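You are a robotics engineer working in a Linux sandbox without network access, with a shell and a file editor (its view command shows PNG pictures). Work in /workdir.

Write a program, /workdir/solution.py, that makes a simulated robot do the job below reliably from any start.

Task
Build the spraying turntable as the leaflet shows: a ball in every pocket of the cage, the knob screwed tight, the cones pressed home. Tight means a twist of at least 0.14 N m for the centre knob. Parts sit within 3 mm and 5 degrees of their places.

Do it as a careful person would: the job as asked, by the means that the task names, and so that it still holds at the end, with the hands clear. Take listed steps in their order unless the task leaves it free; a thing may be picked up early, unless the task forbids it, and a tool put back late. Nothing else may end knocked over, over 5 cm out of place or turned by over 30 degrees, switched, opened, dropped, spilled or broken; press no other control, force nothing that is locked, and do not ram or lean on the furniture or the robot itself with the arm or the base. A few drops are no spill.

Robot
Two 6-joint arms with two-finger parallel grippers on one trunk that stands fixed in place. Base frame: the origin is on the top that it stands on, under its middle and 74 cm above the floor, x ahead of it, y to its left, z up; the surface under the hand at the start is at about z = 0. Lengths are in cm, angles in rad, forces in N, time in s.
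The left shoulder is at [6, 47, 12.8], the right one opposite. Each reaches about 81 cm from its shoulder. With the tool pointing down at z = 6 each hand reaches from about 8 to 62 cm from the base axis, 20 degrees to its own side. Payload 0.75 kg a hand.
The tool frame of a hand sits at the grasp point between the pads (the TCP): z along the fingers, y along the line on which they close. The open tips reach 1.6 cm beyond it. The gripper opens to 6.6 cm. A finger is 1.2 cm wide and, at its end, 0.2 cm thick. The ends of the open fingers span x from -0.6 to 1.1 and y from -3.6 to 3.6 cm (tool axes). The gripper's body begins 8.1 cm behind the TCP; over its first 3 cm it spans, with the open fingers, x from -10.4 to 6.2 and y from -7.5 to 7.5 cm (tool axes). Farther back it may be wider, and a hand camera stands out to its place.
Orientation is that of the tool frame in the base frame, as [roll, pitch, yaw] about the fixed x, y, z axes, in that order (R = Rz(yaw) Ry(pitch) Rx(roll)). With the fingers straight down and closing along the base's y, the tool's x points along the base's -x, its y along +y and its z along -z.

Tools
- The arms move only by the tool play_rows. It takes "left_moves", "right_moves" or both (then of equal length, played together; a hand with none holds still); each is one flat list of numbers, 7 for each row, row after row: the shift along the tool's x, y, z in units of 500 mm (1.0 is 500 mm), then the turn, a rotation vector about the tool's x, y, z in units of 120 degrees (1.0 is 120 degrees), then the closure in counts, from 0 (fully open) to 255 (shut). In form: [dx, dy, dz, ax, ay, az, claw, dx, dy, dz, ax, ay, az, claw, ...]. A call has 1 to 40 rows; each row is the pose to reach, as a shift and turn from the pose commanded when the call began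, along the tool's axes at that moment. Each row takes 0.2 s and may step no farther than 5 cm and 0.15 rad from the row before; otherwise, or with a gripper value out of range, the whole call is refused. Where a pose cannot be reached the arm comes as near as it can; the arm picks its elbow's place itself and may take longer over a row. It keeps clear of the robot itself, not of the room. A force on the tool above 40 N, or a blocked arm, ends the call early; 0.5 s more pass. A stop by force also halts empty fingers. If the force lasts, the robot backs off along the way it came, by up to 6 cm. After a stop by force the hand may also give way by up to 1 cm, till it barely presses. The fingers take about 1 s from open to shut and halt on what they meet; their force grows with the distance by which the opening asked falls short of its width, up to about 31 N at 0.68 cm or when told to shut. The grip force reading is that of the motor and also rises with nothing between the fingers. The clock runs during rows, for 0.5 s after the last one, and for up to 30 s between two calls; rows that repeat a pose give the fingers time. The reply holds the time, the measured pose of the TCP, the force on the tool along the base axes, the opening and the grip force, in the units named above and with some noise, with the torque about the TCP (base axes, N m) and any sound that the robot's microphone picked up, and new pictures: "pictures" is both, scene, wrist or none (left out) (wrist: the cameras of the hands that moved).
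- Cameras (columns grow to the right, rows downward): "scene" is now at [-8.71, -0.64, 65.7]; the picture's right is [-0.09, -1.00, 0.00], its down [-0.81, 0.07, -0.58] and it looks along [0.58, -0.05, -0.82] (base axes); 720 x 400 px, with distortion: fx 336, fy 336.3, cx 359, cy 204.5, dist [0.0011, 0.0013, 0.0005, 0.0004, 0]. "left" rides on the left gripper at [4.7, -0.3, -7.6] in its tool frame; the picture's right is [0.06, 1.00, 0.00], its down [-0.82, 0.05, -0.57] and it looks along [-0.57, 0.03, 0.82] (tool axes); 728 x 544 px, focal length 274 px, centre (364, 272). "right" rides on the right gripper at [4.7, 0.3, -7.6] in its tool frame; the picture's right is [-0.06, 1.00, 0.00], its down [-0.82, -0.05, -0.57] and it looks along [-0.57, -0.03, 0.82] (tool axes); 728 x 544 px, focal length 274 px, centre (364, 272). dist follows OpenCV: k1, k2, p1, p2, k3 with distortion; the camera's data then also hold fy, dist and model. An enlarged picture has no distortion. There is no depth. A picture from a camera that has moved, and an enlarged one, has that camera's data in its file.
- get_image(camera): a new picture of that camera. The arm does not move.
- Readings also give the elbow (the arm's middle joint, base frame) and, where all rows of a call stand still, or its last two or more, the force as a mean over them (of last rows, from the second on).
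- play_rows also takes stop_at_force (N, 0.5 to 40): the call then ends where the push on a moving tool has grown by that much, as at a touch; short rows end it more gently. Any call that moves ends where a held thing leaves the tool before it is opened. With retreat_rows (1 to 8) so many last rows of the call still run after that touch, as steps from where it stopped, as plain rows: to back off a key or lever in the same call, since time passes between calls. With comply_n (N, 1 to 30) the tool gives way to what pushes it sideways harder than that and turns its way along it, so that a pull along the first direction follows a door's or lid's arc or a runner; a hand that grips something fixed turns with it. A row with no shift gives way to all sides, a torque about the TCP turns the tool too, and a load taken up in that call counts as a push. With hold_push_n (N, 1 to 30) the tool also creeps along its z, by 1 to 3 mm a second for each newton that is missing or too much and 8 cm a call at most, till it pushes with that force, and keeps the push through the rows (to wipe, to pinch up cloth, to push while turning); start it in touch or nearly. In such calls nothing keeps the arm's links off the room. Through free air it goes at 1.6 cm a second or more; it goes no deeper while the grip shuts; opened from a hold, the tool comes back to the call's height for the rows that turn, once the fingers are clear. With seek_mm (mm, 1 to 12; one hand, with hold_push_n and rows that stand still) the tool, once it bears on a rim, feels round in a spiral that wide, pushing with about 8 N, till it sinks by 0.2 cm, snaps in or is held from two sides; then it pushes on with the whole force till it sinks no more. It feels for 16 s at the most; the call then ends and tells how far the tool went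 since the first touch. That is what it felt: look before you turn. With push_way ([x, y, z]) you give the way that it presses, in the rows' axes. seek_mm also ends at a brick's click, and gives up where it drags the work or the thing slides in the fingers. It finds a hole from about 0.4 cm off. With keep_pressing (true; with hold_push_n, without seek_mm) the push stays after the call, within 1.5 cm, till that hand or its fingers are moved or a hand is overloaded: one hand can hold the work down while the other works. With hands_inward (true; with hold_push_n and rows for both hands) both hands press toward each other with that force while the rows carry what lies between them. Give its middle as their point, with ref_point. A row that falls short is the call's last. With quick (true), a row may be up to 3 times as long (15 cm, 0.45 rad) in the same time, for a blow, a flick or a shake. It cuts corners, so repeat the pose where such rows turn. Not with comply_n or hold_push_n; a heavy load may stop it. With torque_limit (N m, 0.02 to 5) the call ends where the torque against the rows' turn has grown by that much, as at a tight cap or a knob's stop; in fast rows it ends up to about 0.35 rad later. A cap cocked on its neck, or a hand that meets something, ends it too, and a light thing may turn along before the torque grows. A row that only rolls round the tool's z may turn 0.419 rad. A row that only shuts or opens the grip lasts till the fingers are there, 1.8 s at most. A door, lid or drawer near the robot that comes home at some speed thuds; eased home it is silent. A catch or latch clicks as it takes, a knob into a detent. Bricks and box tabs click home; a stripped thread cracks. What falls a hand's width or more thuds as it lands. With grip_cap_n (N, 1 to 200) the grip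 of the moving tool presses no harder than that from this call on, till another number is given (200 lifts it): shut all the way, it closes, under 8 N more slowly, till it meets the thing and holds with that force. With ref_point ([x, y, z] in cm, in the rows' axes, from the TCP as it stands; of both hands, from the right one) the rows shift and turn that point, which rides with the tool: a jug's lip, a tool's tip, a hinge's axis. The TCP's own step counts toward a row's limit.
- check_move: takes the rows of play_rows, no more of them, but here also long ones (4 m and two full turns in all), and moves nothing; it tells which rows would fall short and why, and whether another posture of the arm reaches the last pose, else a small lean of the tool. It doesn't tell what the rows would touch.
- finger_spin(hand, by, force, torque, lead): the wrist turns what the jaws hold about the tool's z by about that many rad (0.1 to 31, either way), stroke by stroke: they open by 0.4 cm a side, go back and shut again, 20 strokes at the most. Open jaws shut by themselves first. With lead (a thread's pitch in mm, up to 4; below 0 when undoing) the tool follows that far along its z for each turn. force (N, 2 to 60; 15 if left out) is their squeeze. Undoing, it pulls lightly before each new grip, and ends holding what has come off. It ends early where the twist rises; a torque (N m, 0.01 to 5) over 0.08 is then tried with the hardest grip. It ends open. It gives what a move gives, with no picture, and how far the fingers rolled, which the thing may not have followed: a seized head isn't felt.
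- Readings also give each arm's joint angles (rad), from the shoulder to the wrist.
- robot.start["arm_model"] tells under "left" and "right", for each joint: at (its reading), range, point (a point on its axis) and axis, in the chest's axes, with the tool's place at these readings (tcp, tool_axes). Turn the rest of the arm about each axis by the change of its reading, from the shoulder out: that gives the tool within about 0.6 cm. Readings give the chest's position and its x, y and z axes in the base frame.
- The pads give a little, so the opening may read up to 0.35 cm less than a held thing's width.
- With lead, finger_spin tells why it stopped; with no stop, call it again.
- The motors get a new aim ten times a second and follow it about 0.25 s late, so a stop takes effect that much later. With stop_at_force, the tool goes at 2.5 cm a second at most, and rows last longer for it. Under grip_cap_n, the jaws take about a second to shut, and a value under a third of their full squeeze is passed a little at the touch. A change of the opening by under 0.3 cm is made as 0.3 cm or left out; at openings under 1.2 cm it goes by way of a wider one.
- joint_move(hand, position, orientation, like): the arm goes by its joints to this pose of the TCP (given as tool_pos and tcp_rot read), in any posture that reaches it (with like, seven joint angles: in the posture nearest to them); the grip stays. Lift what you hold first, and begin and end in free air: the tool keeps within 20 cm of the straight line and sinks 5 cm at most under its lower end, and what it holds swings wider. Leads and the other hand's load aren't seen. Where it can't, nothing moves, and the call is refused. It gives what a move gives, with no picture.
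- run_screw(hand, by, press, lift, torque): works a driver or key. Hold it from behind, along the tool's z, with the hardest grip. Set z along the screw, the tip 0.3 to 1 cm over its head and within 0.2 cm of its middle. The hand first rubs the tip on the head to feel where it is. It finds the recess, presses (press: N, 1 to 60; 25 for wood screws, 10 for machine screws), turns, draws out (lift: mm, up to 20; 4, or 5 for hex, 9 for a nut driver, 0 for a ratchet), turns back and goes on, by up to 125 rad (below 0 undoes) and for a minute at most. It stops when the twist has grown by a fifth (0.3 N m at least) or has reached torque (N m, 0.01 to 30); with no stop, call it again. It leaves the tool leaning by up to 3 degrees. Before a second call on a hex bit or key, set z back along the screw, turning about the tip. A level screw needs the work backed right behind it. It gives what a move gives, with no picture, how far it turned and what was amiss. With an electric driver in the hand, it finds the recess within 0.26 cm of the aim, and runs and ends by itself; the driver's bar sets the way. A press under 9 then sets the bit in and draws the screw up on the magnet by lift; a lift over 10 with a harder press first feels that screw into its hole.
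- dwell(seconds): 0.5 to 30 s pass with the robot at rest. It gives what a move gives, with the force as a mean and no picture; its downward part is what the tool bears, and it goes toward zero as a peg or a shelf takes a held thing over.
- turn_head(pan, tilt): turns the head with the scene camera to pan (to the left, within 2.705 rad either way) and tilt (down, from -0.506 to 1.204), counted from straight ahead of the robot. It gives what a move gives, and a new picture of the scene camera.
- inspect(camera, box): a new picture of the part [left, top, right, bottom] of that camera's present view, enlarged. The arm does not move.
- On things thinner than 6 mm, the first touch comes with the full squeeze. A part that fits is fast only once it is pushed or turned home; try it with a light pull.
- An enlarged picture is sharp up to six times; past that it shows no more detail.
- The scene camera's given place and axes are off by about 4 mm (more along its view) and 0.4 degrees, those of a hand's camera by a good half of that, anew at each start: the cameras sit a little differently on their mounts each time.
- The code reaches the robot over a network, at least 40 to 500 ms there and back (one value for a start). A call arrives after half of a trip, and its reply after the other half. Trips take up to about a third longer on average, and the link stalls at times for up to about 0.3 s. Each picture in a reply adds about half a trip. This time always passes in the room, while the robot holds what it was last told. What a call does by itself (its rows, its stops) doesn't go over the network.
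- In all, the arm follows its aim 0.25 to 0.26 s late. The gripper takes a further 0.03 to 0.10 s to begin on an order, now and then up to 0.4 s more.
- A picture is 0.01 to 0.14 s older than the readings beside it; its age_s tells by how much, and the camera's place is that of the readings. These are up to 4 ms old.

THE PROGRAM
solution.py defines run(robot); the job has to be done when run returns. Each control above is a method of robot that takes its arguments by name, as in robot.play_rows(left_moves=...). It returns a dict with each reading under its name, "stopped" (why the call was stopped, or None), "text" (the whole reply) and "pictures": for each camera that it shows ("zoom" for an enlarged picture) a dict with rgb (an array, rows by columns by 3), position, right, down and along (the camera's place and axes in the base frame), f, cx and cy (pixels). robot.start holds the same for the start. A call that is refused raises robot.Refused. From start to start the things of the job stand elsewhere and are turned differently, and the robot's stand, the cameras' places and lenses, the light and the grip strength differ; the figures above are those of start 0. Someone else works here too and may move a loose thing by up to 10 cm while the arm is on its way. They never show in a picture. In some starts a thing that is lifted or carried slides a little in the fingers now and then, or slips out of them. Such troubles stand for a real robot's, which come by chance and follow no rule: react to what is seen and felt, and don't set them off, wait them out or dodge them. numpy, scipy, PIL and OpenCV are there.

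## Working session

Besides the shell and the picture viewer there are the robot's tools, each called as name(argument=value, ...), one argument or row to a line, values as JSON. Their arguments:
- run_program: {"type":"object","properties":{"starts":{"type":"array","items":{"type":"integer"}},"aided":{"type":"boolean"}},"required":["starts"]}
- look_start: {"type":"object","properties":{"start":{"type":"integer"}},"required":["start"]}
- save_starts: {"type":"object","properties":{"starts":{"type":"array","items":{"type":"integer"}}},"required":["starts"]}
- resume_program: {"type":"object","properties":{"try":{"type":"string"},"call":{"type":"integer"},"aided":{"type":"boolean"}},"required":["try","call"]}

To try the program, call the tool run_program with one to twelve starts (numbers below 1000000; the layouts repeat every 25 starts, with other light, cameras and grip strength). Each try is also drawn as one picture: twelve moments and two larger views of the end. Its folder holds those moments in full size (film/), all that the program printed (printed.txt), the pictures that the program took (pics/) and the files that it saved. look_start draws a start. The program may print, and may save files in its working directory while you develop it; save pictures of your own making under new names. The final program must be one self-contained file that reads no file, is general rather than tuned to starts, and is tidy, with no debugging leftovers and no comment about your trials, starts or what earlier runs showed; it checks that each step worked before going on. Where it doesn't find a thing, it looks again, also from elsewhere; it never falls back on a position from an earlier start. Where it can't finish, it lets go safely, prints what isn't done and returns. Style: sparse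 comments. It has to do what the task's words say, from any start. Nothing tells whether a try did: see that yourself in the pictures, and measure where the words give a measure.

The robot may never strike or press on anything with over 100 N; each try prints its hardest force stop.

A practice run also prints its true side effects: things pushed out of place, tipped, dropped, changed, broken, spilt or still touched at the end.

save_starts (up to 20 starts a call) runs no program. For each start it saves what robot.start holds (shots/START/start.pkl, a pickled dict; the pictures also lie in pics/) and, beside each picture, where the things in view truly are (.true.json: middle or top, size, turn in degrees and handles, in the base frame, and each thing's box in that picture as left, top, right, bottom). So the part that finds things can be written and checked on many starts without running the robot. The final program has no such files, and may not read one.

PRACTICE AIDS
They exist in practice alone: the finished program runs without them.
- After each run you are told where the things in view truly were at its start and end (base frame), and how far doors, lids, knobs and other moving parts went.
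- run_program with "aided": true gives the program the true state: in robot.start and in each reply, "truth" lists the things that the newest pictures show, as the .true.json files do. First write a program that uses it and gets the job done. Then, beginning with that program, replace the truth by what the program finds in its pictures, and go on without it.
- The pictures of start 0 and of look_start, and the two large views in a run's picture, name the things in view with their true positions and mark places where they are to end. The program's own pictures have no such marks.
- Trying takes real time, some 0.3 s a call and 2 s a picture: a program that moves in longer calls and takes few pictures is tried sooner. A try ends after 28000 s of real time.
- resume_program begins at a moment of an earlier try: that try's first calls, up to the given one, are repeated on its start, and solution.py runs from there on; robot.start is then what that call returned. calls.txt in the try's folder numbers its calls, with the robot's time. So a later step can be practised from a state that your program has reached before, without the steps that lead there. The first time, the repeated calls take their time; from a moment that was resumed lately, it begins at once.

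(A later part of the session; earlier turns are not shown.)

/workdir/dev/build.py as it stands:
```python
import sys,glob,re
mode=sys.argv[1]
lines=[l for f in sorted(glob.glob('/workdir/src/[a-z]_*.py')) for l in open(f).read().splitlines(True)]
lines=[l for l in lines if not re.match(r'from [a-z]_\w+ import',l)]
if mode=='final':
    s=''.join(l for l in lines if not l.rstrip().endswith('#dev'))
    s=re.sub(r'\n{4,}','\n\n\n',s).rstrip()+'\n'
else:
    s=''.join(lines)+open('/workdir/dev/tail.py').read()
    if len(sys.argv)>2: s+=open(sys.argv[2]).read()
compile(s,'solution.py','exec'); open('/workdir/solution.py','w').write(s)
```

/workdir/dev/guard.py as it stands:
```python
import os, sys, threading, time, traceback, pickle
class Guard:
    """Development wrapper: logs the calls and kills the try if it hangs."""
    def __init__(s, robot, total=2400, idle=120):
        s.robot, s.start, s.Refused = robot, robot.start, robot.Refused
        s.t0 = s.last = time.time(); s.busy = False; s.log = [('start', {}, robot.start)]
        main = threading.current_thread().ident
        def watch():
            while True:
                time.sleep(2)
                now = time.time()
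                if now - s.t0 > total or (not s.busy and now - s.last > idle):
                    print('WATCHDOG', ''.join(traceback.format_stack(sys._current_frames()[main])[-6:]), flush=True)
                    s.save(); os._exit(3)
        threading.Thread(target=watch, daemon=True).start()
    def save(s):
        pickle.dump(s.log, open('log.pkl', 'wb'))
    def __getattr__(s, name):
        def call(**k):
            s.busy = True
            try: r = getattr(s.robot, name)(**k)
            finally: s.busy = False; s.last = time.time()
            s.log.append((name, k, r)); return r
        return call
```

```bash
cd /workdir && sed -n 1,310p src/f_job.py
```

```text
from e_bench import *  #dev


# ---------------------------------------------------------------- handling parts

PARKS = {'left': frame([36, 50, 32], DOWN), 'right': frame([36, -45, 34], DOWN)}
SIGHTINGS, PATIENCE = 7, 7
FIT_PLAN, UNFIT_PLAN = 9.0, 45.0
STUD, CLEAR_OF_POST, STROKE, TWIST = 7.55, 10.0, 2.55, 0.24


def standoff(tool):
    return shifted(tool, 2.5 * Z - 3 * tool[..., :3, 2])


def ball_drop(depth):
    """How far above its seat a ball is let go, for the fingertips to stay off the cage."""
    return (1.5 - min(depth, BALLS.depth)) * Z


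class Handling:
    """Calibrating the arms, choosing grips, and taking parts up and setting them down."""

    def __init__(self, robot):
        self.robot, self.bench = robot, Bench(robot)
        self.arms, self.misses = [Arm(robot, name) for name in PARKS], []

    def travel(self, arm, goal):
        for other in self.arms:
            if other is not arm:
                self.park(other)
        opening = FULL_WIDTH * (1 - arm.claw / 255) if arm.load is None else arm.load.width
        arm.travel(arm.route(goal, self.bench.blocks(), opening))

    def park(self, arm):
        if not arm.parked:
            if self.bench.stack is not None:
                self.withdraw(arm)
                arm.travel(arm.route(PARKS[arm.name], self.bench.blocks(), arm.width))
            if not arm.command_known:
                arm.jump(PARKS[arm.name])
            arm.parked = True

    def withdraw(self, arm):
        """Free a hand from whatever it was at, keeping hold of a part that it carries."""
        arm.trim = np.zeros(6)
        if arm.load and not arm.holding():
            arm.load = None
        if arm.load is None and arm.claw > 250:
            arm.go(arm.pose())
            arm.grip(arm.width + 1.2)
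        lowest = apply(arm.pose() @ arm.held, arm.load.bulk[:, :3])[:, 2].min() if arm.load else arm.pose()[2, 3]
        if lowest < 10:
            arm.rise(min(10.5 - lowest, 8), 1.0)

    def park_both(self):
        for arm in self.arms:
            self.park(arm)

    def search(self, kind):
        """Look on the turntable, and then over the table with the hands' cameras, beginning behind the turntable."""
        bench = self.bench
        if kind not in SEAT:
            self.park_both()
            bench.loose[kind] += bench.strays(kind)
        behind = bench.stack[:3, 3] + 13 * unit((bench.stack[:3, 3] - bench.wide['position']) * [1, 1, 0])
        for x, y in [behind[:2]] + [(x, y) for y in (-25, 22, -55, 42, 0) for x in (64, 48, 32, 16)]:
            if self.candidates(kind):
                return
            tools = (frame([x, y, 0], SPINS) @ frame(R=turn([[0, 0.3, 0], [0, 0.7, 0]]) @ DOWN)[:, None]).reshape(-1, 4, 4)
            tools = tools @ frame([-4, 0, -20])
            costs = [arm.cost(arm.posture(tools), FULL_WIDTH, bench.blocks()) + abs(tools[:, 0, 1]) for arm in self.arms]
            which, k = np.unravel_index(np.argmin(costs), np.shape(costs))
            arm = self.arms[which]
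            if costs[which][k] > 5:
                continue
            arm.set_opening(FULL_WIDTH)
            self.travel(arm, tools[k])
            top = TopView(arm.look()[0])
            boxes = [b for b in bench.clutter if b.top > BOARD_TOP and kind is not CONES]
            top.rule_out(bench.room + bench.own + boxes + bench.stack_blocks() + bench.loose_blocks())
            centres, radii, _ = arm.spheres(arm.q[None], FULL_WIDTH)
            top.rule_out_spheres(centres[0, :2 * len(FINGER)], radii[:2 * len(FINGER)] + 0.5)
            top.free &= norm(top.points - [x, y, 0]) < 22
            found = bench.find_small(top, kind) if kind not in SEAT else [bench.find_disc(top, kind, 0)]
            bench.loose[kind] += [T for T in found if T is not None and self.doubt(T) < 12]
            say('search', kind.name, arm.name, x, y, [T[:3, 3] for T in bench.loose[kind]])  #dev
            show('search', top.view, [(kind.shape, Body(T)) for T in bench.loose[kind]])  #dev
        if not self.candidates(kind):
            self.misses = []
            raise Setback(f'no loose {kind.name} is to be found')

    def calibrate(self, arm):
        """Look at the discs from the postures that tell most about the errors of the arm's readings."""
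        if len(arm.sightings) >= SIGHTINGS:
            return
        bench = self.bench
        discs = [(bench.top.shape, Body(bench.stack))] + [(k.shape, Body(T)) for k in SEAT for T in bench.loose.get(k, [])]
        discs.sort(key=lambda d: norm(d[1].T[:3, 3] - arm.chain.shoulder))
        leans = turn([[0, 0, 0], [0, 0.6, 0], [0, -0.6, 0], [0.55, 0, 0], [-0.55, 0, 0]]) @ DOWN
        tools = np.concatenate([frame(body.T[:3, 3] + 2 * Z, SPINS[::2, None, :3, :3] @ leans).reshape(-1, 4, 4)
                                for _, body in discs[:2]]) @ frame([-0.5, 0, -12.5])
        q = arm.posture(tools)
        cost = arm.cost(q, FULL_WIDTH, bench.blocks())
        for nudge in (*ring(4, 2.5), -3 * Z):
            cost += arm.cost(arm.posture(shifted(tools, nudge)), FULL_WIDTH, bench.blocks()) / 3
        tools, q, cost = tools[cost < 4], q[cost < 4], cost[cost < 4]
        while len(arm.sightings) < SIGHTINGS:
            J = arm.camera_model(q)[1] / np.repeat([0.06, 0.003], 3)[:, None]
            news = np.linalg.slogdet(np.eye(6) + J @ arm.error_cov @ np.swapaxes(J, 1, 2))[1]
            k = (news - cost - 0.7 * abs(q - arm.q).max(1)).argmax()
            cost[k] = np.inf
            self.travel(arm, tools[k])
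            if not arm.sightings:
                gains = TopView(arm.look()[0]).gains
                arm.gains = arm.gains * gains / gains.mean()
            view, hand = arm.look((1.5, 1.5, 1.5, 0.1, 0.1, 0.1))
            near = [(view, shape, body) for shape, body in discs if norm(body.T[:3, 3] - hand.T[:3, 3]) < 25]
            near.sort(key=lambda s: norm(s[2].T[:3, 3] - apply(hand.T, 12 * Z)))
            J = arm.camera_model(arm.q[None])[1][0]
            doubt = np.sqrt(np.diag(J @ arm.error_cov @ J.T)[3:5].max())
            tries, steps = [], (0, -0.07, 0.07) if doubt > 0.02 else (0,)
            shift = (slide(*near[0][:2], near[0][2].T, 4)[1] - near[0][2].T)[:3, 3]
            for guess in [shifted(hand.prior, -shift)] + [hand.prior @ frame(R=turn([a, b, 0])) for a in steps for b in steps]:
                hand.T = guess
                fit(near[:1], (20, 14, 9, 5))
                tries.append((fit(near, (5, 3, 2))[0], hand.T, hand.cov))
            share, hand.T, hand.cov = max(tries, key=lambda t: t[0])
            say('calibrate', arm.name, share, np.array([t[0] for t in tries]), doubt, twist(inv(hand.prior) @ hand.T) * np.repeat([10, 57], 3), arm.gains)  #dev
            show('cal', view, [s[1:] for s in near])  #dev
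            if share < 0.35:
                raise Setback(f'the {arm.name} hand does not see a disc where the head did')
            arm.learn(hand)

    # Choosing.

    def doubt(self, part):
        """A cost for places where a part was sought or gripped in vain."""
        return 4.0 * sum(norm(part[:3, 3] - place) < 1.5 for place, _ in self.misses)

    def candidates(self, kind):
        return [T for T in self.bench.loose[kind] if self.doubt(T) < 20]

    def placings(self, arm, kind, held, goals, blocks):
        """Tool poses that put a held part at one of the goals, in any turn; their costs and their goals."""
        helds = frame(held[:3, 3], inv(kind.grips)) if kind is BALLS else held[None]
        tools = goals[:, None, None] @ SPINS[:, None] @ inv(helds)
        which = np.broadcast_to(np.arange(len(goals))[:, None, None], tools.shape[:3]).ravel()
        awkward = np.broadcast_to(kind.awkward * 2 if kind is BALLS else 0, tools.shape[:3]).ravel()
        tools = tools.reshape(-1, 4, 4)
        above = shifted(tools, (CLEAR_OF_POST - goals[0, 2, 3] if kind in SEAT else 5) * Z)
        down, up = (arm.cost(arm.posture(T), kind.width + 1, blocks) for T in (tools, above))
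        return tools, awkward + down + 0.5 * up, which

    def onward(self, arm, kind, goals):
        """For each lean of the grip, the cost of putting the part at a goal."""
        blocks = self.bench.blocks()
        if kind is BALLS:
            return kind.awkward + self.placings(arm, kind, inv(kind.grips[0]), goals, blocks)[1].min()
        return np.array([awkward + self.placings(arm, kind, inv(grip), goals, blocks)[1].min()
                         if awkward < RELAY_ONLY else np.inf for grip, awkward in zip(kind.grips, kind.awkward)])

    def takings(self, arm, kind, part):
        """Grips on a part by turn and lean, and their costs."""
        grips, blocks = SPINS[:, None] @ kind.grips, self.bench.blocks(part)
        tools = part @ grips.reshape(-1, 4, 4)
        q = arm.posture(tools)
        cost = arm.cost(q, kind.opening, blocks) + 0.25 * np.nan_to_num(abs(q[:, 3:] - arm.q[3:]).max(1))
        for _, tried in self.misses:
            cost += 5 * (apart(tried, tools) < 3)
        ok = cost < 60
        cost[ok] += 0.5 * arm.cost(arm.posture(standoff(tools[ok])), kind.opening, blocks)
        return grips, cost.reshape(grips.shape[:2])

    def direct_plan(self, kind, parts, onward):
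        plans = []
        for arm, then in onward.items():
            for part in parts if then.min() < 100 else ():
                grips, cost = self.takings(arm, kind, part)
                k = np.unravel_index((cost + then).argmin(), cost.shape)
                plans.append(((cost + then)[k] + 0.5 * arm.parked + self.doubt(part), arm, part, grips[k], None))
        return min(plans, key=lambda p: p[0], default=(np.inf,))

    def free_places(self, kind, part=None, on_rim=False):
        """Poses on bare table, well clear of everything, the ones that both arms reach first."""
        grid = np.stack(np.meshgrid(np.arange(16, 52, 2.0), np.arange(-40, 41, 2.0), 0), -1).reshape(-1, 3)
        room = np.min([b.distance(grid) for b in self.bench.blocks(part)], 0) - norm(kind.bulk[:, :2]).max()
        reach = np.max([norm(grid - arm.chain.shoulder) for arm in self.arms], 0)
        score, places = np.minimum(room, 8) - 0.35 * np.maximum(reach - 54, 0) - 50 * (room < 3), []
        for _ in range(3):
            places.append(grid[score.argmax()])
            score[norm(grid - places[-1]) < 10] = -np.inf
        rests = {BALLS: frame([BALL.radius * Z]), CONES: SPINS[::2] @ frame([-2.2, 0, 1.3], about(Y, np.pi / 2))}
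        rests = KNOB_ON_RIM if on_rim else rests.get(kind, SPINS[:1])
        return np.concatenate([shifted(rests, p) for p in places])

    def aside(self, arm):
        """Places for the part that a hand holds."""
        return self.free_places(arm.load, on_rim=arm.load is KNOBS and arm.held[2, 2] > 0)

    def relay_plan(self, kind, parts, onward):
        """A plan that first lays a part where, and how, it can be taken for its goal.

        A knob that lies upside down is laid on its rim, from where a second relay sets it upright.
        """
        plans = []
        for part in parts:
            overturned, blocks = kind is KNOBS and part[2, 2] < -0.5, self.bench.blocks(part)
            places = self.free_places(kind, part, overturned)
            if overturned:
                later = np.array([min(self.takings(arm, kind, T)[1][:, abs(kind.leans) < 1].min() for arm in self.arms)
                                  for T in places])
            else:
                later = np.array([self.direct_plan(kind, [T], onward)[0] for T in places])
            best = later.argsort()[:16 if overturned else 4]
            places, later = places[best], later[best]
            for arm in self.arms:
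                grips, cost = self.takings(arm, kind, part)
                cost = cost + kind.awkward % RELAY_ONLY * (kind is not CONES)
                for k in zip(*np.unravel_index(cost.argsort(None)[:8], cost.shape)):
                    _, down, which = self.placings(arm, kind, inv(grips[k]), shifted(places, 0.1 * Z), blocks)
                    total = cost[k] + down + later[which] + self.doubt(part)
                    plans.append((total.min(), arm, part, grips[k], places[which[total.argmin()]]))
            if min(p[0] for p in plans) < FIT_PLAN:
                break
        return min(plans, key=lambda p: p[0])

    def plan(self, kind, goals):
        parts = self.candidates(kind)[:len(goals)]
        onward = {arm: self.onward(arm, kind, goals) for arm in self.arms}
        plan = self.direct_plan(kind, parts, onward)
        if plan[0] > FIT_PLAN:
            relay = self.relay_plan(kind, parts, onward)
            say('relay', plan[0], relay[0])  #dev
            plan = relay if relay[0] + 4 < plan[0] else plan
        if plan[0] > UNFIT_PLAN:
            raise Setback(f'no hand can get at the {kind.name}')
        say('plan', kind.name, plan[0], plan[1].name, plan[2][:3, 3], 'lean', np.arccos(np.clip(-plan[3][2, 2], -1, 1)), plan[4] is not None and plan[4][:3, 3])  #dev
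        return plan[1:]

    # Taking and setting down.

    def fetch(self, kind, goals):
        """Take up a part so that it can be put at one of the goals; gives the arm that holds it."""
        for arm in self.arms:
            if arm.load:
                aside = self.aside(arm)
                onward, back = (self.placings(arm, arm.load, arm.held, g, self.bench.blocks())[1].min() for g in (goals, aside))
                if arm.load is kind and kind is not KNOBS and onward < max(FIT_PLAN, back):
                    return arm
                self.set_down(arm, aside)
        for _ in range(6):
            if not self.candidates(kind):
                self.search(kind)
            arm, part, grip, relay = self.plan(kind, goals)
            if self.take(arm, kind, part, grip):
                if relay is None:
                    return arm
                self.set_down(arm, relay[None])
        raise Setback(f'the {kind.name} could not be brought over')

    def take(self, arm, kind, part, grip):
        """False where the part lies otherwise than planned for."""
        bench = self.bench
        arm.set_opening(kind.opening)
        self.misses.append((part[:3, 3], part @ grip))
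        self.travel(arm, standoff(part @ grip))
        view, _ = arm.look()
        seen = bench.recognise(view, kind, part, 0.3 if self.doubt(part) > 4 else 0.42)
        show('take', view, [(kind.shape, Body(part if seen is None else seen))])  #dev
        if seen is None:
            raise Setback(f'the {kind.name} is not where it was')
        bench.remove(kind, part)
        if seen[:3, 2] @ part[:3, 2] < 0.96 or norm(seen[:3, 3] - part[:3, 3]) > 1.6:
            bench.loose[kind].insert(0, seen)
            self.misses.pop()
            return False
        tool = seen @ grip
        arm.go(shifted(tool, 1.2 * Z))
        arm.correct(shifted(tool, 1.2 * Z), 0.7)
        arm.go(tool, 0.8)
        if not arm.settle(tool, 0.17, 0.17, 3) and not arm.settle(tool, 0.4, 0.35, 3):
            raise Setback(f'the fingers do not get round the {kind.name}')
        arm.grip(0)
        held = inv(arm.pose()) @ seen
        say('grip', arm.width, held[:3, 3])  #dev
        middle = apply(held, kind.middle) * [1, 0, 1]
        squared = swing(held[:3, 2], unit(held[:3, 2] * [1, 0, 1])) @ held[:3, :3]
        arm.load, arm.held = kind, frame(middle, squared) @ frame(-kind.middle)
        self.check_hold(arm)
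        outward = (apply(seen, kind.bulk[:, :3]) - bench.stack[:3, 3]) * [1, 1, 0]
        if bench.top is PLATTERS and seen[2, 3] < SEAT[PLATTERS] and (norm(outward) - kind.bulk[:, 3]).min() < 10.5:
            arm.go(shifted(arm.pose(), unit(outward.mean(0)) + 0.4 * Z), 0.7)  # out from under the platter's rim
        arm.rise(3.5, 1.2)
        self.check_hold(arm)
        self.misses.pop()
        return True

    def check_hold(self, arm):
        if arm.load and not arm.holding():
            name, arm.load = arm.load.name, None
            raise Setback(f'the {name} is not in the fingers')

    def carry(self, arm, goals, hover):
        """Bring the held part over one of the goals; gives its number and the tool's pose there."""
        kind, blocks = arm.load, self.bench.blocks()
        tools, cost, which = self.placings(arm, kind, arm.held, goals, blocks)
        k = np.argmin(cost + 0.4 * np.nan_to_num(abs(arm.posture(tools) - arm.q).max(1)))
        say('carry', cost[k], which[k], tools[k][:3, 2])  #dev
        if cost[k] > UNFIT_PLAN:
```

```bash
cd /workdir && sed -n 311,608p src/f_job.py; cat /tmp/t7.py
```

```text
            raise Setback(f'the {kind.name} cannot be brought to its place in this grip')
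        self.travel(arm, shifted(tools[k], hover * Z))
        self.check_hold(arm)
        return which[k], tools[k]

    def let_go(self, arm, rise):
        width, arm.load = arm.load.width, None
        arm.grip(width + 1.1)
        arm.rise(rise)

    def set_down(self, arm, places):
        kind = arm.load
        for gap in (0, 0.4, 1):  # the fingers may reach below the part
            if self.placings(arm, kind, arm.held, shifted(places, gap * Z), self.bench.blocks())[1].min() < UNFIT_PLAN / 2:
                break
        k, tool = self.carry(arm, shifted(places, gap * Z), 1.5)
        arm.go(shifted(tool, 0.05 * Z), 0.6)
        arm.settle(tool, 0.5, 0.1, 2)
        self.let_go(arm, 4.5)
        self.bench.loose.setdefault(kind, []).insert(0, places[k])

    def slide_down(self, arm, tool):
        for height in np.r_[np.arange(-arm.miss(tool)[2] - 1.1, 0.3, -1.1), -0.1, -0.4]:
            arm.go(shifted(tool, height * Z), 0.7)
            left = -arm.miss(tool)[2]
            say('   slide', height, arm.miss(tool) * 10)  #dev
            if left < 0.15:
                return
            arm.correct(shifted(tool, left * Z), 0.4)
        if left > 0.5:
            raise Setback(f'the {arm.load.name} does not slide down the post')

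    def notice_slide(self, arm, shape, view, hand):
        """Seek the held part elsewhere between the pads, too."""
        guesses = [shifted(arm.held, [x, 0, z]) for z in (0, 0.5, 1, -0.5) for x in (0, -0.5, 0.5)]
        fits = [best_fit([view], shape, [T], (0.2, 0.2, 0.2, 0.07, 0.07, 0), (9, 6, 3, 2), hand) for T in guesses]
        say('   slides', np.array([f[0] for f in fits]))  #dev
        share, T = max(fits, key=lambda f: f[0])
        if share > fits[0][0] + 0.25:
            say('SLID', fits[0][0], share, twist(inv(arm.held) @ T) * np.repeat([10, 57], 3))  #dev
            arm.held = T

    def aim(self, arm, kind, seat):
        """The tool pose that puts the held part on a seat of the top disc, by both cameras."""
        bench = self.bench
        self.check_hold(arm)
        wide = bench.watch()
        near, hand = arm.look((0.15, 0.15, 0.15, 0.005, 0.005, 0.005))
        if kind is not BALLS:
            self.notice_slide(arm, kind.shape, near, hand)
        stack = Body(bench.stack, (0.5, 0.5, 0.05, 0.003, 0.003, 0.2 * (bench.top is not BASES)))
        grip = Body(frame(apply(arm.held, kind.middle)), (0.25, 0.08, 0.25) + (0.015, 0.07, 0.015), hand)
        part = Body(frame(-arm.held[:3, :3] @ kind.middle, arm.held), (0, 0, 0, 0, 0, 0.05 * (kind in SEAT)), grip)
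        sights = [bench.stack_sights(view, stack, (kind.shape, part)) for view in (near, wide)]
        held = [(view, kind.shape, part) for view in ((near,) if kind is BALLS else (near, wide))]
        sights = [s[0] for s in sights] + held + sights[0][1:] + sights[1][1:]
        shares = fit(sights, (9, 6, 4, 3, 2, 2))
        say('aim', np.array(shares), 'hand', twist(inv(hand.prior) @ hand.T) * np.repeat([10, 57], 3), 'stack', twist(inv(stack.prior) @ stack.T) * np.repeat([10, 57], 3), 'grip', twist(inv(grip.prior) @ grip.T) * np.repeat([10, 57], 3))  #dev
        for view in (near, wide): show('aim', view, [(bench.top.shape, stack), (kind.shape, part)])  #dev
        if max(shares[:2]) < 0.25:
            raise Setback('the turntable is not where it was')
        bench.restack(stack.T)
        arm.held = grip.T @ part.T
        goal, now = hand.prior @ inv(hand.T) @ stack.T @ frame(seat), hand.prior @ arm.held
        upright = np.eye(3) if kind is BALLS else swing(now[:3, 2], goal[:3, 2])
        return frame(goal[:3, 3], upright @ now[:3, :3]) @ inv(arm.held)


# ---------------------------------------------------------------- the leaflet's steps

class Job(Handling):

    def __init__(self, robot):
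        super().__init__(robot)
        self.fast = set()

    def seats(self, points):
        return self.bench.stack @ frame(np.reshape(points, (-1, 3)))

    def free_seats(self, kind, points):
        return [k for k in range(len(points)) if (kind, k) not in self.bench.fitted]

    def fit_disc(self, kind):
        bench = self.bench
        seat, hover = (SEAT[kind] - SEAT[bench.top]) * Z, (8.5 - SEAT[kind]) * Z
        arm = self.fetch(kind, self.seats(seat))
        _, tool = self.carry(arm, self.seats(seat), CLEAR_OF_POST - SEAT[kind])
        for _ in range(4):
            arm.settle(shifted(tool, hover), 0.15, 0.3, 3)
            tool = self.aim(arm, kind, seat)
            arm.settle(shifted(tool, hover), 0.15, 0.3, 3)
            if arm.enter(shifted(tool, (6.7 - SEAT[kind]) * Z), 0.6):
                break
        else:
            raise Setback(f'the {kind.name} does not go over the post')
        self.slide_down(arm, tool)
        bench.cover(kind, arm.pose() @ arm.held)
        self.let_go(arm, 8.3 - SEAT[kind])

    def fit_balls(self):
        while free := self.free_seats(BALLS, POCKETS):
            mark(self, 'ball')  #dev
            arm = self.fetch(BALLS, self.seats(POCKETS[free] + ball_drop(BALLS.depth)))
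            k, _ = self.carry(arm, self.seats(POCKETS[free] + ball_drop(arm.held[2, 3])), 1.6)
            tool = self.aim(arm, BALLS, POCKETS[free[k]])
            tool = shifted(tool, ball_drop(arm.held[2, 3]))
            arm.go(shifted(tool, 0.7 * Z), 0.8)
            arm.settle(shifted(tool, 0.7 * Z), 0.15, 0.3, 3)
            arm.go(tool, 0.5)
            say('ball down', arm.miss(tool) * 10)  #dev
            self.check_hold(arm)
            self.let_go(arm, 5)
            self.bench.fitted[BALLS, free[k]] = frame(POCKETS[free[k]])

    def come_over(self, key, leans):
        """Bring an open hand down round a part that stands on the turntable."""
        bench, kind, options = self.bench, key[0], []
        part = bench.stack @ frame(bench.fitted[key][:3, 3])
        for arm in self.arms:
            grips, cost = self.takings(arm, kind, part)
            cost = cost + leans * abs(kind.leans) + 0.5 * arm.parked
            options.append((cost.min(), arm, grips[np.unravel_index(cost.argmin(), cost.shape)]))
        cost, arm, grip = min(options, key=lambda o: o[0])
        say('come over', cost, arm.name, 'lean', np.arccos(np.clip(-grip[2, 2], -1, 1)))  #dev
        if cost > UNFIT_PLAN:
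            raise Setback(f'no hand can get at the {kind.name} on the turntable')
        arm.set_opening(kind.opening)
        self.travel(arm, standoff(part @ grip))
        bench.watch()
        tool = frame(apply(bench.stack, bench.fitted[key][:3, 3]), part) @ grip
        arm.go(shifted(tool, 1.5 * Z))
        arm.correct(shifted(tool, 1.5 * Z))
        arm.go(tool, 0.8)
        arm.settle(tool, 0.12, 0.2, 4)
        return arm

    def fit_knob(self):
        self.tighten(self.come_over((KNOBS, 0), 200) if (KNOBS, 0) in self.bench.fitted else self.start_knob())
        self.fast.add((KNOBS, 0))

    def start_knob(self):
        """Set the knob on the stud and give it a turn. Where it has not taken the thread, lay it down for a new grip."""
        seat = (STUD - SEAT[PLATTERS]) * Z
        arm = self.fetch(KNOBS, self.seats(seat))
        self.carry(arm, self.seats(seat), 1.8)
        arm.roll(-STROKE)
        tool = self.aim(arm, KNOBS, seat)
        arm.settle(shifted(tool, 0.8 * Z), 0.2, 0.3, 2)
        arm.enter(tool, -0.05)
        arm.press(tool, 5)
        arm.load = None
        arm.roll(STROKE, 0.3)
        low, arm.trim = arm.pose(), np.zeros(6)
        arm.press(low, -5)
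        say('knob on', arm.miss(low) * 10, arm.miss(self.aim(arm, KNOBS, seat)) * 10)  #dev
        if arm.miss(low)[2] < -0.35 or norm(arm.miss(self.aim(arm, KNOBS, seat))) > 0.7:
            arm.load = KNOBS
            arm.rise(2)
            self.set_down(arm, self.aside(arm))
            raise Setback('the knob has not taken the thread')
        arm.press(low, 0)
        arm.grip(KNOBS.opening)
        self.bench.fitted[KNOBS, 0] = frame(seat)
        return arm

    def tighten(self, arm):
        """Strokes of the wrist, gripping anew for each, till the knob is tight."""
        running = []
        for _ in range(14):
            arm.roll(-STROKE)
            self.bench.watch()
            upright = swing(arm.pose()[:3, 2], -Z) @ arm.pose()[:3, :3]
            arm.settle(frame([*self.bench.stack[:2, 3], 9.05], upright), 0.12, 0.2, 5)
            arm.grip(0)
            if abs(arm.width - KNOBS.width) > 0.4:
                raise Setback('the knob is not between the fingers')
            while arm.wrist() < STROKE - 0.01:
                if arm.roll(STROKE, 0.25, torque_limit=0.1):
                    running.append(arm.torque())
                    say('running', running[-1], arm.pose()[:3, 3])  #dev
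                    break
                if self.turn_home(arm, np.clip(np.median(running or 0), 0, 0.1)):
                    arm.roll(arm.wrist() - 0.03)
                    arm.grip(KNOBS.opening)
                    return arm.rise(5)
            arm.grip(KNOBS.opening)
        raise Setback('the knob does not get tight')

    def turn_home(self, arm, friction):
        """Small turns till the twist is well past what is asked. False where the knob still runs freely."""
        arm.press(arm.pose(), 2)
        twists = [0]
        while arm.wrist() < STROKE + 0.4 and len(twists) < (22 if np.mean(twists[-3:]) > 0.06 else 7):
            arm.roll(arm.wrist() + 0.04)
            twists.append(arm.torque() - friction)
            say('twist', arm.q[5], twists[-1], arm.force[2])  #dev
            if len(twists) > 2 and np.mean(twists[-2:]) > TWIST:
                return True
        return False

    def fit_cones(self):
        for _ in range(len(SOCKETS) * 2):
            mark(self, 'cone')  #dev
            standing = [key for key in self.bench.fitted if key not in self.fast]
            if standing:
                self.press_home(standing[0])
            elif free := self.free_seats(CONES, SOCKETS):
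                self.set_cone(free)

    def set_cone(self, free):
        """Put a cone's peg into a socket, far enough to stand."""
        arm = self.fetch(CONES, self.seats(SOCKETS[free]))
        k = free[self.carry(arm, self.seats(SOCKETS[free]), 1.0)[0]]
        for nudge in [0 * Z] * 3 + list(ring(5, 0.11)):
            tool = shifted(self.aim(arm, CONES, SOCKETS[k]), nudge)
            arm.enter(tool, 0.25)
            for force, least in ((4, -0.15), (7, 0.05), (10, 0.15)):
                if least < arm.miss(tool)[2] < 0.5:
                    arm.press(tool, force)
            if arm.miss(tool)[2] > 0.44:
                break
            arm.go(shifted(tool, 0.6 * Z), 0.6)
        else:
            raise Setback('the cone does not go into its socket')
        self.check_hold(arm)
        self.bench.fitted[CONES, k] = frame(SOCKETS[k] - min(arm.miss(tool)[2], PEG) * Z)
        arm.press(tool, 0)
        self.let_go(arm, 5)

    def press_home(self, key):
        """Take a standing cone from above, and press harder till it snaps home."""
        arm = self.come_over(key, 10)
        arm.grip(0)
        if abs(arm.width - CONES.width) > 0.4:
            raise Setback('the cone is not between the fingers')
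        line, snapped = arm.pose(), False
        for force in np.arange(6, 31, 3):
            arm.press(line, force)
            snapped = 'snap' in arm.heard
            if snapped or norm(arm.force) > 34:
                break
        arm.press(line, 0)
        arm.grip(CONES.opening)
        arm.rise(5)
        self.bench.fitted[key] = frame(LOWEST[key])
        self.fast.add(key)

    def steps_left(self):
        top = self.bench.top
        steps = [('the cage on the base', top is BASES, lambda: self.fit_disc(CAGES)),
                 ('a ball in every pocket', top is not PLATTERS and self.free_seats(BALLS, POCKETS), self.fit_balls),
                 ('the platter on the balls', top is not PLATTERS, lambda: self.fit_disc(PLATTERS)),
                 ('the knob screwed tight', (KNOBS, 0) not in self.fast, self.fit_knob),
                 ('the cones pressed home', len(self.fast) < len(LOWEST), self.fit_cones)]
        return [(name, step) for name, left, step in steps if left]

    def work(self):
        """Look at how things stand and do the next open step, till none is left or no more headway is made."""
        furthest, idle = (), 0
        while idle < PATIENCE:
            idle += 1
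            try:
                mark(self, 'round')  #dev
                self.park_both()
                self.bench.survey()
                self.fast = {key for key in self.fast if self.bench.proud(key) < 0.2}
                if not self.steps_left():
                    return True
                headway = SEAT[self.bench.top], len(self.bench.fitted), len(self.fast)
                if headway > furthest:
                    furthest, idle = headway, 0
                for arm in self.arms:
                    self.calibrate(arm)
                mark(self, self.steps_left()[0][0])  #dev
                self.steps_left()[0][1]()
            except Exception as trouble:
                say('SETBACK', trouble, '' if isinstance(trouble, Setback) else _tb.format_exc())  #dev
                print('Setback:', trouble)
        return False

    def give_up(self):
        for arm in self.arms:
            try:
                self.withdraw(arm)
                if arm.load:
                    self.set_down(arm, self.aside(arm))
                self.park(arm)
            except Exception as trouble:
                print('Setback:', trouble)
        print('Not done:', ', '.join(name for name, _ in self.steps_left()) or 'the last check')


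def run(robot):
    job = Job(robot)
    if job.work():
        print('The turntable is built.')
    else:
        job.give_up()
from t1 import *
job,R=load('042_start54',41); b=job.bench
arm,part,grip,_=job.plan(CAGES,job.seats(1.4*Z)); S.say=print
p=arm.route(standoff(part@grip),b.blocks(),5.6); print(arm.q,arm.pose()[:3,3])
c=arm.cost(p,5.6,b.blocks()); c0=arm.cost(p,5.6,[])
for k in range(0,40,3): print(p[k],arm.pose(p[k])[:3,3],'%.1f %.1f'%(c[k],c0[k]))
```

```bash
cd /workdir && cat /tmp/t1.py && python3 dev/build.py dev && cp solution.py dev/sol_dev.py && cd /tmp && python3 t7.py 2>&1 | tail -20
```

```text
import sys,os,time
sys.path.insert(0,'/workdir/dev'); os.chdir('/tmp')
import numpy as np, sol_dev as S
from replay import Replay
from sol_dev import *
S.say=lambda *a:None
np.set_printoptions(precision=2,suppress=True,linewidth=200)
def load(run,n):
    R=Replay('/workdir/runs/'+run); S._S['robot']=R
    return S._U(open('/workdir/runs/%s/state/%d.pkl'%(run,n),'rb')).load(),R
def desc(b): return inv(b.back)[:2,3].round(1).tolist(),b.half.round(1).tolist(),round(float(b.radius),1),round(float(b.top),1)
if __name__=='__main__':
  for n in (41,69):
    job,R=load('042_start54',n); b=job.bench
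    print([desc(x) for x in b.room+b.clutter]); print(b.stack[:3,3])
  arm=job.arms[1]; seats=job.seats(POCKETS+0.45*Z)
  print(job.onward(arm,BALLS,seats))
  for held in (inv(BALLS.grips[3]), frame([0.13,0,0.68],DOWN)):
    arm.load=BALLS; arm.held=held; print(held[:3,3])
    tools,cost,which=job.placings(arm,BALLS,held,seats,b.blocks())
    print(cost.reshape(8,24,-1).min(1))
route right [16.99 12.02  8.11] 972.1361238475365 [ 1.48  0.94  0.57 -0.25  1.51 -2.07]
[ 1.51 -0.04  2.09 -0.7   1.13 -1.35] [ 19.87 -15.69  12.55]
[ 1.51 -0.03  2.09 -0.7   1.13 -1.36] [ 19.87 -15.63  12.56] 0.0 0.0
[ 1.51 -0.01  2.05 -0.69  1.14 -1.37] [ 19.85 -14.81  12.71] 0.0 0.0
[ 1.51  0.04  1.98 -0.66  1.15 -1.41] [ 19.8  -13.05  12.97] 0.0 0.0
[ 1.51  0.11  1.87 -0.63  1.18 -1.46] [ 19.71 -10.5   13.24] 0.0 0.0
[ 1.5   0.2   1.73 -0.59  1.22 -1.52] [19.56 -7.36 13.4 ] 0.8 0.0
[ 1.5   0.3   1.56 -0.54  1.26 -1.6 ] [19.34 -3.88 13.32] 45.0 0.0
[ 1.5   0.41  1.39 -0.49  1.3  -1.68] [19.06 -0.34 12.94] 90.9 0.0
[ 1.49  0.53  1.21 -0.44  1.35 -1.77] [18.71  2.99 12.28] 78.4 0.0
[ 1.49  0.64  1.04 -0.39  1.39 -1.85] [18.32  5.89 11.41] 50.5 0.0
[ 1.48  0.74  0.88 -0.34  1.43 -1.92] [17.93  8.24 10.45] 19.6 0.0
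[ 1.48  0.82  0.75 -0.3   1.47 -1.98] [17.56  9.98  9.53] 4.2 0.0
[ 1.48  0.89  0.65 -0.27  1.49 -2.03] [17.26 11.15  8.77] 0.2 0.0
[ 1.48  0.93  0.59 -0.25  1.51 -2.06] [17.06 11.81  8.28] 0.0 0.0
[ 1.48  0.94  0.57 -0.25  1.51 -2.07] [16.99 12.02  8.11] 0.0 0.0
```

```bash
cd /workdir && cat src/a_geometry.py src/b_vision.py
```

```text
"""Builds the spraying turntable: cage, balls, platter, knob, cones. Lengths are in cm."""
import cv2
import numpy as np
from scipy.spatial.transform import Rotation

X, Y, Z = np.eye(3)
DOWN = np.diag([-1.0, 1.0, -1.0])


class Setback(Exception):
    """A step did not work out and may be tried again."""


# ---------------------------------------------------------------- geometry

def turn(v):
    v = np.asarray(v, float)
    return Rotation.from_rotvec(v.reshape(-1, 3)).as_matrix().reshape(v.shape + (3,))


def about(axis, angle):
    return turn(np.multiply.outer(angle, axis))


def frame(p=(0, 0, 0), R=np.eye(3)):
    p = np.asarray(p, float)
    T = np.zeros(np.broadcast_shapes(p.shape[:-1], R.shape[:-2]) + (4, 4))
    T[..., :3, :3], T[..., :3, 3], T[..., 3, 3] = R[..., :3, :3], p, 1
    return T


def inv(T):
    return np.linalg.inv(T)


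def apply(T, points):
    return np.asarray(points, float) @ T[:3, :3].T + T[:3, 3]


def shifted(T, by):
    return frame(T[..., :3, 3] + by, T)


def norm(v):
    return np.linalg.norm(v, axis=-1)


def unit(v):
    return v / (norm(v)[..., None] + 1e-12)


def twist(T):
    return np.concatenate([T[..., :3, 3], Rotation.from_matrix(T[..., :3, :3]).as_rotvec()], -1)


def untwist(t):
    return frame(t[..., :3], turn(t[..., 3:]))


def apart(A, B):
    """The distance between two poses, with a turn counted as the arc of a hand."""
    return norm(twist(inv(A) @ B) * [1, 1, 1, 4, 4, 4])


def swing(a, b):
    """The least turn that takes direction a to direction b."""
    axis = np.cross(a, b)
    return turn(unit(axis) * np.arctan2(norm(axis), a @ b))


def around(n):
    return np.arange(n) * 2 * np.pi / n


def ring(n, r, z=0.0):
    return np.c_[r * np.cos(around(n)), r * np.sin(around(n)), np.full(n, z)]
def say(*a): pass  #dev
def show(*a): pass  #dev
def mark(*a): pass  #dev
from a_geometry import *  #dev


# ---------------------------------------------------------------- fitting shapes to pictures

class Body:
    """A pose to be estimated, with a prior spread (cm, rad) along its own axes."""

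    def __init__(self, T, spread=(0,) * 6, parent=None):
        self.T, self.prior, self.parent = T.copy(), T.copy(), parent
        self.spread, self.cov = np.array(spread, float), None

    def world(self):
        return self.T if self.parent is None else self.parent.world() @ self.T

    def chain(self):
        return [self] + (self.parent.chain() if self.parent else [])


def camera_pose(picture):
    axes = np.array([picture[k] for k in ('right', 'down', 'along')]).T
    return frame(picture['position'], Rotation.from_matrix(axes).as_matrix())


class View:
    """A picture, and its camera as a body that rides on a carrier."""

    def __init__(self, picture, carrier=None, carrier_read=np.eye(4), gains=1.0):
        rgb = np.ascontiguousarray(picture['rgb'])
        self.f, self.c = picture['f'], np.array([picture['cx'], picture['cy']], float)
        if 'dist' in picture:
            K = np.array([[self.f, 0, self.c[0]], [0, picture.get('fy', self.f), self.c[1]], [0, 0, 1]])
            square = K.copy()
            square[1, 1] = self.f
            rgb = cv2.undistort(rgb, K, np.array(picture['dist'], float), None, square)
        self.c -= 0.5
        self.rgb = cv2.GaussianBlur((rgb * gains).astype(np.float32), (0, 0), 0.7)
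        self.body = Body(inv(carrier_read) @ camera_pose(picture), parent=carrier)

    def project(self, points):
        q = apply(inv(self.body.world()), points)
        return q[..., :2] / np.maximum(q[..., 2:], 1e-3) * self.f + self.c

    def eye(self):
        return self.body.world()[:3, 3]

    def at_height(self, point, z):
        """The point at height z on the same line of sight."""
        eye = self.eye()
        return eye + (point - eye) * (z - eye[2]) / (point[..., 2:] - eye[2])

    def inside(self, uv, margin=0):
        return ((uv >= margin) & (uv <= np.array(self.rgb.shape[1::-1]) - 1 - margin)).all(-1)

    def sample(self, uv):
        flat = uv.reshape(-1, uv.shape[-2], 2).astype(np.float32)
        out = cv2.remap(self.rgb, flat, None, cv2.INTER_LINEAR, borderMode=cv2.BORDER_REPLICATE)
        return out.reshape(uv.shape[:-1] + (3,))

    def colours(self, point, *radii):
        """r, g and b on circles about a point, as the camera sees it."""
        circles = np.concatenate([ring(24, r) for r in radii]) @ swing(Z, unit(self.eye() - point)).T
        return self.sample(self.project(point + circles)).T + 1

    def paste(self, tiles, corner, size, f):
        """Become a sharper picture, pieced together from enlargements."""
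        def warp(view, image):
            k = f / view.f
            return cv2.warpAffine(image, np.c_[k * np.eye(2), -corner * f - k * view.c], tuple((size * f).astype(int)))

        coarse = warp(self, self.rgb)
        total, weight = coarse * 1e-3, 1e-3
        for tile in tiles:
            inner = np.pad(np.ones(tile.rgb.shape[:2], np.uint8), 1)
            image, w = warp(tile, tile.rgb), warp(tile, cv2.distanceTransform(inner, cv2.DIST_L1, 3)[1:-1, 1:-1]) ** 2
            shared = w[::8, ::8] > 4
            gain = np.median(coarse[::8, ::8][shared] / (image[::8, ::8][shared] + 1), 0)
            total, weight = total + image * gain * w[..., None], weight + w[..., None]
        self.rgb, self.f, self.c = total / weight, f, -corner * f


class Shape:
    """A part as upright cone frustums (x, y, z0, r0, z1, r1) and the edges that show on it.

    rims are circles (x, y, z, r, cue); outline is the cue of the first `outlined` solids' silhouette.
    A cue weighs r, g and b so that their sum falls across the edge, going outward; ANY takes every edge.
    """

    def __init__(self, solids, rims=(), outline=None, outlined=None, symmetry=1):
        self.solids, self.rims, self.outline, self.symmetry = np.array(solids, float), rims, outline, symmetry
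        self.outlined = self.solids[:outlined]

    def hides(self, eye, points, start=0.0):
        x, y, z0, r0, z1, r1 = self.solids.T[:, :, None]
        d = eye - points
        dz = np.where(abs(d[:, 2]) < 1e-9, 1e-9, d[:, 2])
        a, b = (z0 - points[:, 2]) / dz, (z1 - points[:, 2]) / dz
        lo, hi = np.maximum(np.minimum(a, b), start), np.minimum(np.maximum(a, b), 1)
        slope = (r1 - r0) / (z1 - z0)
        px, py, r, dr = points[:, 0] - x, points[:, 1] - y, r0 + slope * (points[:, 2] - z0), slope * dz
        qa, qb = d[:, 0] ** 2 + d[:, 1] ** 2 - dr ** 2, px * d[:, 0] + py * d[:, 1] - r * dr
        mid = np.clip(-qb / np.where(abs(qa) < 1e-9, 1e-9, qa), lo, np.maximum(lo, hi))
        least = np.min([(qa * t + 2 * qb) * t for t in (lo, mid, hi)], 0) + px ** 2 + py ** 2 - r ** 2
        return ((hi > lo) & (least < 0)).any(0)

    def edges(self, eye, spacing):
        """Visible edge points, their tangents, outward directions and cues."""
        def circle(x, y, z, r):
            out = ring(int(np.clip(2 * np.pi * r / spacing, 12, 160)), 1)
            return [x, y, z] + r * out, np.cross(Z, out), out

        found = []
        for x, y, z, r, cue in self.rims:
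            P, T, N = circle(x, y, z, r)
            keep = ~self.hides(eye, P + 0.02 * Z)
            found.append((P[keep], T[keep], N[keep], np.tile(cue, (keep.sum(), 1))))
        if self.outline is not None:
            parts = [circle(*c) for c in {(s[0], s[1], *s[k:k + 2]) for s in self.outlined for k in (2, 4)}]
            for x, y, z0, r0, z1, r1 in self.outlined:
                e = eye - [x, y, z0]
                cos = (r0 + (r1 - r0) / (z1 - z0) * e[2]) / (np.hypot(*e[:2]) + 1e-9)
                for side in (-1, 1) if abs(cos) < 1 else ():
                    out = about(Z, np.arctan2(e[1], e[0]) + side * np.arccos(cos))[0:3, 0]
                    A, B = [x, y, z0] + r0 * out, [x, y, z1] + r1 * out
                    n = max(1, int(norm(B - A) / spacing))
                    t = (np.arange(n)[:, None] + 0.5) / n
                    parts.append((A + t * (B - A), np.tile(unit(B - A), (n, 1)), np.tile(out, (n, 1))))
            P, T, N = (np.concatenate(a) for a in zip(*parts))
            across = unit(np.cross(T, eye - P))
            across *= np.sign((across * N).sum(1))[:, None]
            keep = ~self.hides(eye, P + 0.01 * across, -9.0)
            found.append((P[keep], T[keep], across[keep], np.tile(self.outline, (keep.sum(), 1))))
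        return [np.concatenate(a) for a in zip(*found)]


class Sphere:
    def __init__(self, radius):
        self.radius = radius

    def hides(self, eye, points):
        return norm(np.cross(points, unit(eye - points))) < self.radius

    def edges(self, eye, spacing):
        sight, sin = unit(eye), min(self.radius / norm(eye), 0.99)
        out = ring(int(np.clip(2 * np.pi * self.radius / spacing, 32, 160)), 1) @ swing(Z, sight).T
        points = self.radius * (sin * sight + np.sqrt(1 - sin ** 2) * out)
        return points, np.cross(sight, out), out, np.tile(ANY, (len(out), 1))


class Gleam(Sphere):
    """The border between the room and the ground as a steel ball mirrors them, which shows better than its outline."""

    def __init__(self, radius, cue):
        self.radius, self.cue = radius, cue

    def edges(self, eye, spacing):
        out = unit(unit(eye) + ring(48, 1, -0.1))
        tangent = unit(np.roll(out, -1, 0) - np.roll(out, 1, 0))
        return self.radius * out, tangent, np.cross(tangent, unit(eye)), np.tile(self.cue, (len(out), 1))


def outline(view, shape, body, blockers=()):
    """The shape's visible edge points, with their pixels, tangents, normals and cues."""
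    W, eye = body.world(), view.eye()
    P, T, N, cue = shape.edges(apply(inv(W), eye), 4 * norm(eye - W[:3, 3]) / view.f)
    world = apply(W, P)
    uv = view.project(world)
    tangent = unit(view.project(apply(W, P + 0.01 * T)) - uv)
    normal = tangent[:, ::-1] * [1, -1]
    normal *= np.sign(((view.project(apply(W, P + 0.01 * N)) - uv) * normal).sum(1))[:, None]
    keep = view.inside(uv, 4)
    for other, at in blockers:
        back = inv(at.world())
        keep &= ~other.hides(apply(back, eye), apply(back, world))
    return [a[keep] for a in (P, uv, tangent, normal, cue)]


def contrast(view, uv, tangent, normal, cue, gap):
    """How well edges show at these pixels, from 0 to 1."""
    across, along = (view.sample(uv - gap * d) - view.sample(uv + gap * d) for d in (normal, tangent))
    fall = np.maximum((across * cue).sum(-1), 0) if cue.any() else norm(across) / 2
    return (fall / (fall + norm(along) + 4)).mean(-1)


def slide(view, shape, T, span):
    """Try the outline at every place within span across the line of sight; gives the best score and pose."""
    _, uv, *edge = (a[::1 + len(a) // 90] for a in outline(view, shape, Body(T)))
    if len(uv) < 12:
        return 0.0, T
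    C = view.body.world()
    scale = view.f / apply(inv(C), T[:3, 3])[2]
    steps = np.linspace(-span, span, 2 * min(int(span * scale), 24) + 1) * scale
    shifts = np.stack(np.meshgrid(steps, steps), -1).reshape(-1, 2)
    score = contrast(view, uv + shifts[:, None], *edge, max(1.2, steps[1] - steps[0]))
    return score.max(), shifted(T, C[:3, :2] @ shifts[score.argmax()] / scale)


def spin(view, shape, T):
    """The turn of a disc about its axis in which its seats show best, empty or taken."""
    if shape not in SEATINGS:
        return T
    seats, looks = SEATINGS[shape]
    angles = around(48 * len(seats)) - np.pi / len(seats)
    gap = max(0.2 * view.f / norm(T[:3, 3] - view.eye()), 1.5)

    def score(place):
        edges = [outline(view, look, Body(place @ frame(lift * Z)))[1:] for look, lift in looks]
        return max(contrast(view, *edge, gap) if len(edge[0]) else 0 for edge in edges)

    scores = np.reshape([score(place) for place in T @ frame(R=about(Z, angles)) @ frame(seats[0])], (-1, 48))
    return T @ frame(R=about(Z, angles[np.argmax(scores.sum(0) - 0.1 * abs(angles[:48]))]))


def trace(view, shape, body, reach, blockers=()):
    """The picture's edges near the shape's: model points, their pixels and normals, and how many were sought."""
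    P, uv, tangent, normal, cue = outline(view, shape, body, blockers)
    if not len(P):
        return P, uv, normal, 0
    s = np.arange(-reach - 1.5, reach + 1.6, 0.5)
    line = uv[:, None] + s[:, None] * normal[:, None]
    colour = sum(view.sample(line + k * tangent[:, None]) for k in (-1.2, 0, 1.2)) / 3
    change = colour[:, :-4] - colour[:, 4:]
    fall = (change * cue[:, None]).sum(2) if cue.any() else norm(change) / 2
    a, b, c, s = fall[:, :-2], fall[:, 1:-1], fall[:, 2:], s[3:-3]
    score = np.where((b >= a) & (b > c) & (b > 4), np.sqrt(abs(b)), 0) * np.exp(-0.5 * (s / reach) ** 2)
    rows, best = np.arange(len(P)), score.argmax(1)
    a, b, c = a[rows, best], b[rows, best], c[rows, best]
    offset = s[best] + 0.25 * (a - c) / np.minimum(a - 2 * b + c, -1e-6)
    ok = score[rows, best] > 0
    return P[ok], (uv + offset[:, None] * normal)[ok], normal[ok], len(P)


def fit(sights, reaches=(10, 6, 3, 2, 2)):
    """Move all free bodies till the shapes lie on the edges in the pictures.

    A sight is (view, shape, body[, blockers]). Gives, for each, the share of its edge points that agree.
    """
    bodies = []
    for view, _, body, *_ in sights:
        bodies += [b for b in dict.fromkeys(body.chain() + view.body.chain()) if b.spread.any() and b not in bodies]
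    spread = np.concatenate([b.spread for b in bodies])
    for reach in reaches:
        traces = [trace(view, shape, body, reach, *rest) for view, shape, body, *rest in sights]
        for scale in (reach / 2, reach / 3, reach / 4):
            away = np.concatenate([twist(inv(b.prior) @ b.T) for b in bodies]) / np.maximum(spread, 1e-9)
            H, g, shares = np.eye(len(spread)), -away * (spread > 0), []
            for (view, _, body, *_), (P, uv, normal, sought) in zip(sights, traces):
                world, C = apply(body.world(), P), view.body.world()
                q = apply(inv(C), world)
                error = ((uv - view.project(world)) * normal).sum(1)
                grad = np.c_[normal, -(normal * q[:, :2]).sum(1) / q[:, 2]] * view.f / q[:, 2:] @ C[:3, :3].T
                J = np.zeros((len(P), len(bodies), 6))
                for k, b in enumerate(bodies):
                    B, sign = b.world(), (b in body.chain()) - (b in view.body.chain())
                    if sign:
                        J[:, k] = sign * np.c_[grad @ B[:3, :3], np.cross(world - B[:3, 3], grad) @ B[:3, :3]]
                J = J.reshape(len(P), len(spread)) * spread
                w = 1 / (1 + (error / scale) ** 2) ** 2 / (2 * scale) ** 2
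                H += J.T @ (J * w[:, None])
                g += J.T @ (w * error)
                shares.append((abs(error) < 1).sum() / max(sought, 20))
            for b, step in zip(bodies, (np.linalg.solve(H, g) * spread).reshape(-1, 6)):
                b.T = b.T @ untwist(step)
    cov = inv(H) * np.outer(spread, spread)
    for k, b in enumerate(bodies):
        b.cov = cov[6 * k:6 * k + 6, 6 * k:6 * k + 6]
    return shares


def best_fit(views, shape, guesses, spread, reaches, parent=None):
    """Fit the shape from each guess; gives the best share of agreeing edges and its pose."""
    bodies = [Body(T, spread, parent) for T in guesses]
    shares = [np.mean(fit([(view, shape, body) for view in views], reaches)) for body in bodies]
    return max(shares), bodies[np.argmax(shares)].T


# ---------------------------------------------------------------- the parts

ANY, LIGHT = np.zeros(3), np.ones(3) / 3
BLUE, YELLOW, GREEN = np.array([-0.7, 0, 0.7]), np.array([0.4, 0.3, -0.7]), np.array([-1.2, 2.4, -1.2])
POCKETS, SOCKETS = ring(8, 6.4, 1.25), ring(4, 6.8, 2.0)
PEG = 0.95
BASE = Shape([(0, 0, 0, 9.5, 1.4, 9.5), (0, 0, 1.4, 0.75, 6.7, 0.75), (0, 0, 6.7, 0.4, 7.6, 0.4)],
             [(0, 0, 1.4, 5.49, -LIGHT), (0, 0, 1.4, 7.31, LIGHT)], -GREEN, 1)
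CAGE = Shape([(0, 0, 0, 8.3, 0.9, 8.3), (0, 0, 0.9, 1.9, 2.4, 1.9)],
             [(x, y, 0.9, 1.27, -BLUE) for x, y, _ in POCKETS] + [(0, 0, 2.4, 0.82, -LIGHT)], BLUE, 1, 8)
PLATTER = Shape([(0, 0, 0, 9.8, 0.9, 9.8), (0, 0, 0.9, 1.9, 2.7, 1.9)]
                + [(x, y, 0.9, 1.2, z, 1.2) for x, y, z in SOCKETS],
                [(*socket, r, cue) for socket in SOCKETS for r, cue in ((0.535, -LIGHT), (1.19, LIGHT))]
                + [(0, 0, 2.7, 0.8, -LIGHT), (0, 0, 2.7, 1.91, LIGHT), (0, 0, 0.9, 9.79, LIGHT)], LIGHT, 1, 4)
BALL, GLEAM, GLEAM_IN_CAGE = Sphere(1.25), Gleam(1.25, [0.6, -1.2, 1.3]), Gleam(1.25, -BLUE)
KNOB = Shape([(0, 0, 0, 1.55, 1.55, 1.55), (0, 0, 1.55, 1.55, 1.8, 1.35)], outline=-LIGHT - GREEN)
CONE = Shape([(0, 0, 0, 0.41, 0.28, 0.5), (0, 0, 0.28, 0.5, PEG, 0.5), (0, 0, PEG, 1.3, 2.5, 1.3),
              (0, 0, 2.5, 1.3, 5.18, 0.19), (0, 0, 5.18, 0.19, 5.3, 0.1)], outline=YELLOW)
POCKET = Shape([(0, 0, -1, 1.27, 0, 1.27)], [(0, 0, 0, 1.27, -BLUE)])
SOCKET = Shape([(0, 0, -1, 1.2, 0, 1.2)], [(0, 0, 0, 0.535, -LIGHT), (0, 0, 0, 1.19, LIGHT)])
SEATINGS = {CAGE: (POCKETS, [(POCKET, -0.35), (GLEAM_IN_CAGE, 0)]),
            PLATTER: (SOCKETS, [(SOCKET, 0), (CONE, 0.2 - PEG)])}
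```

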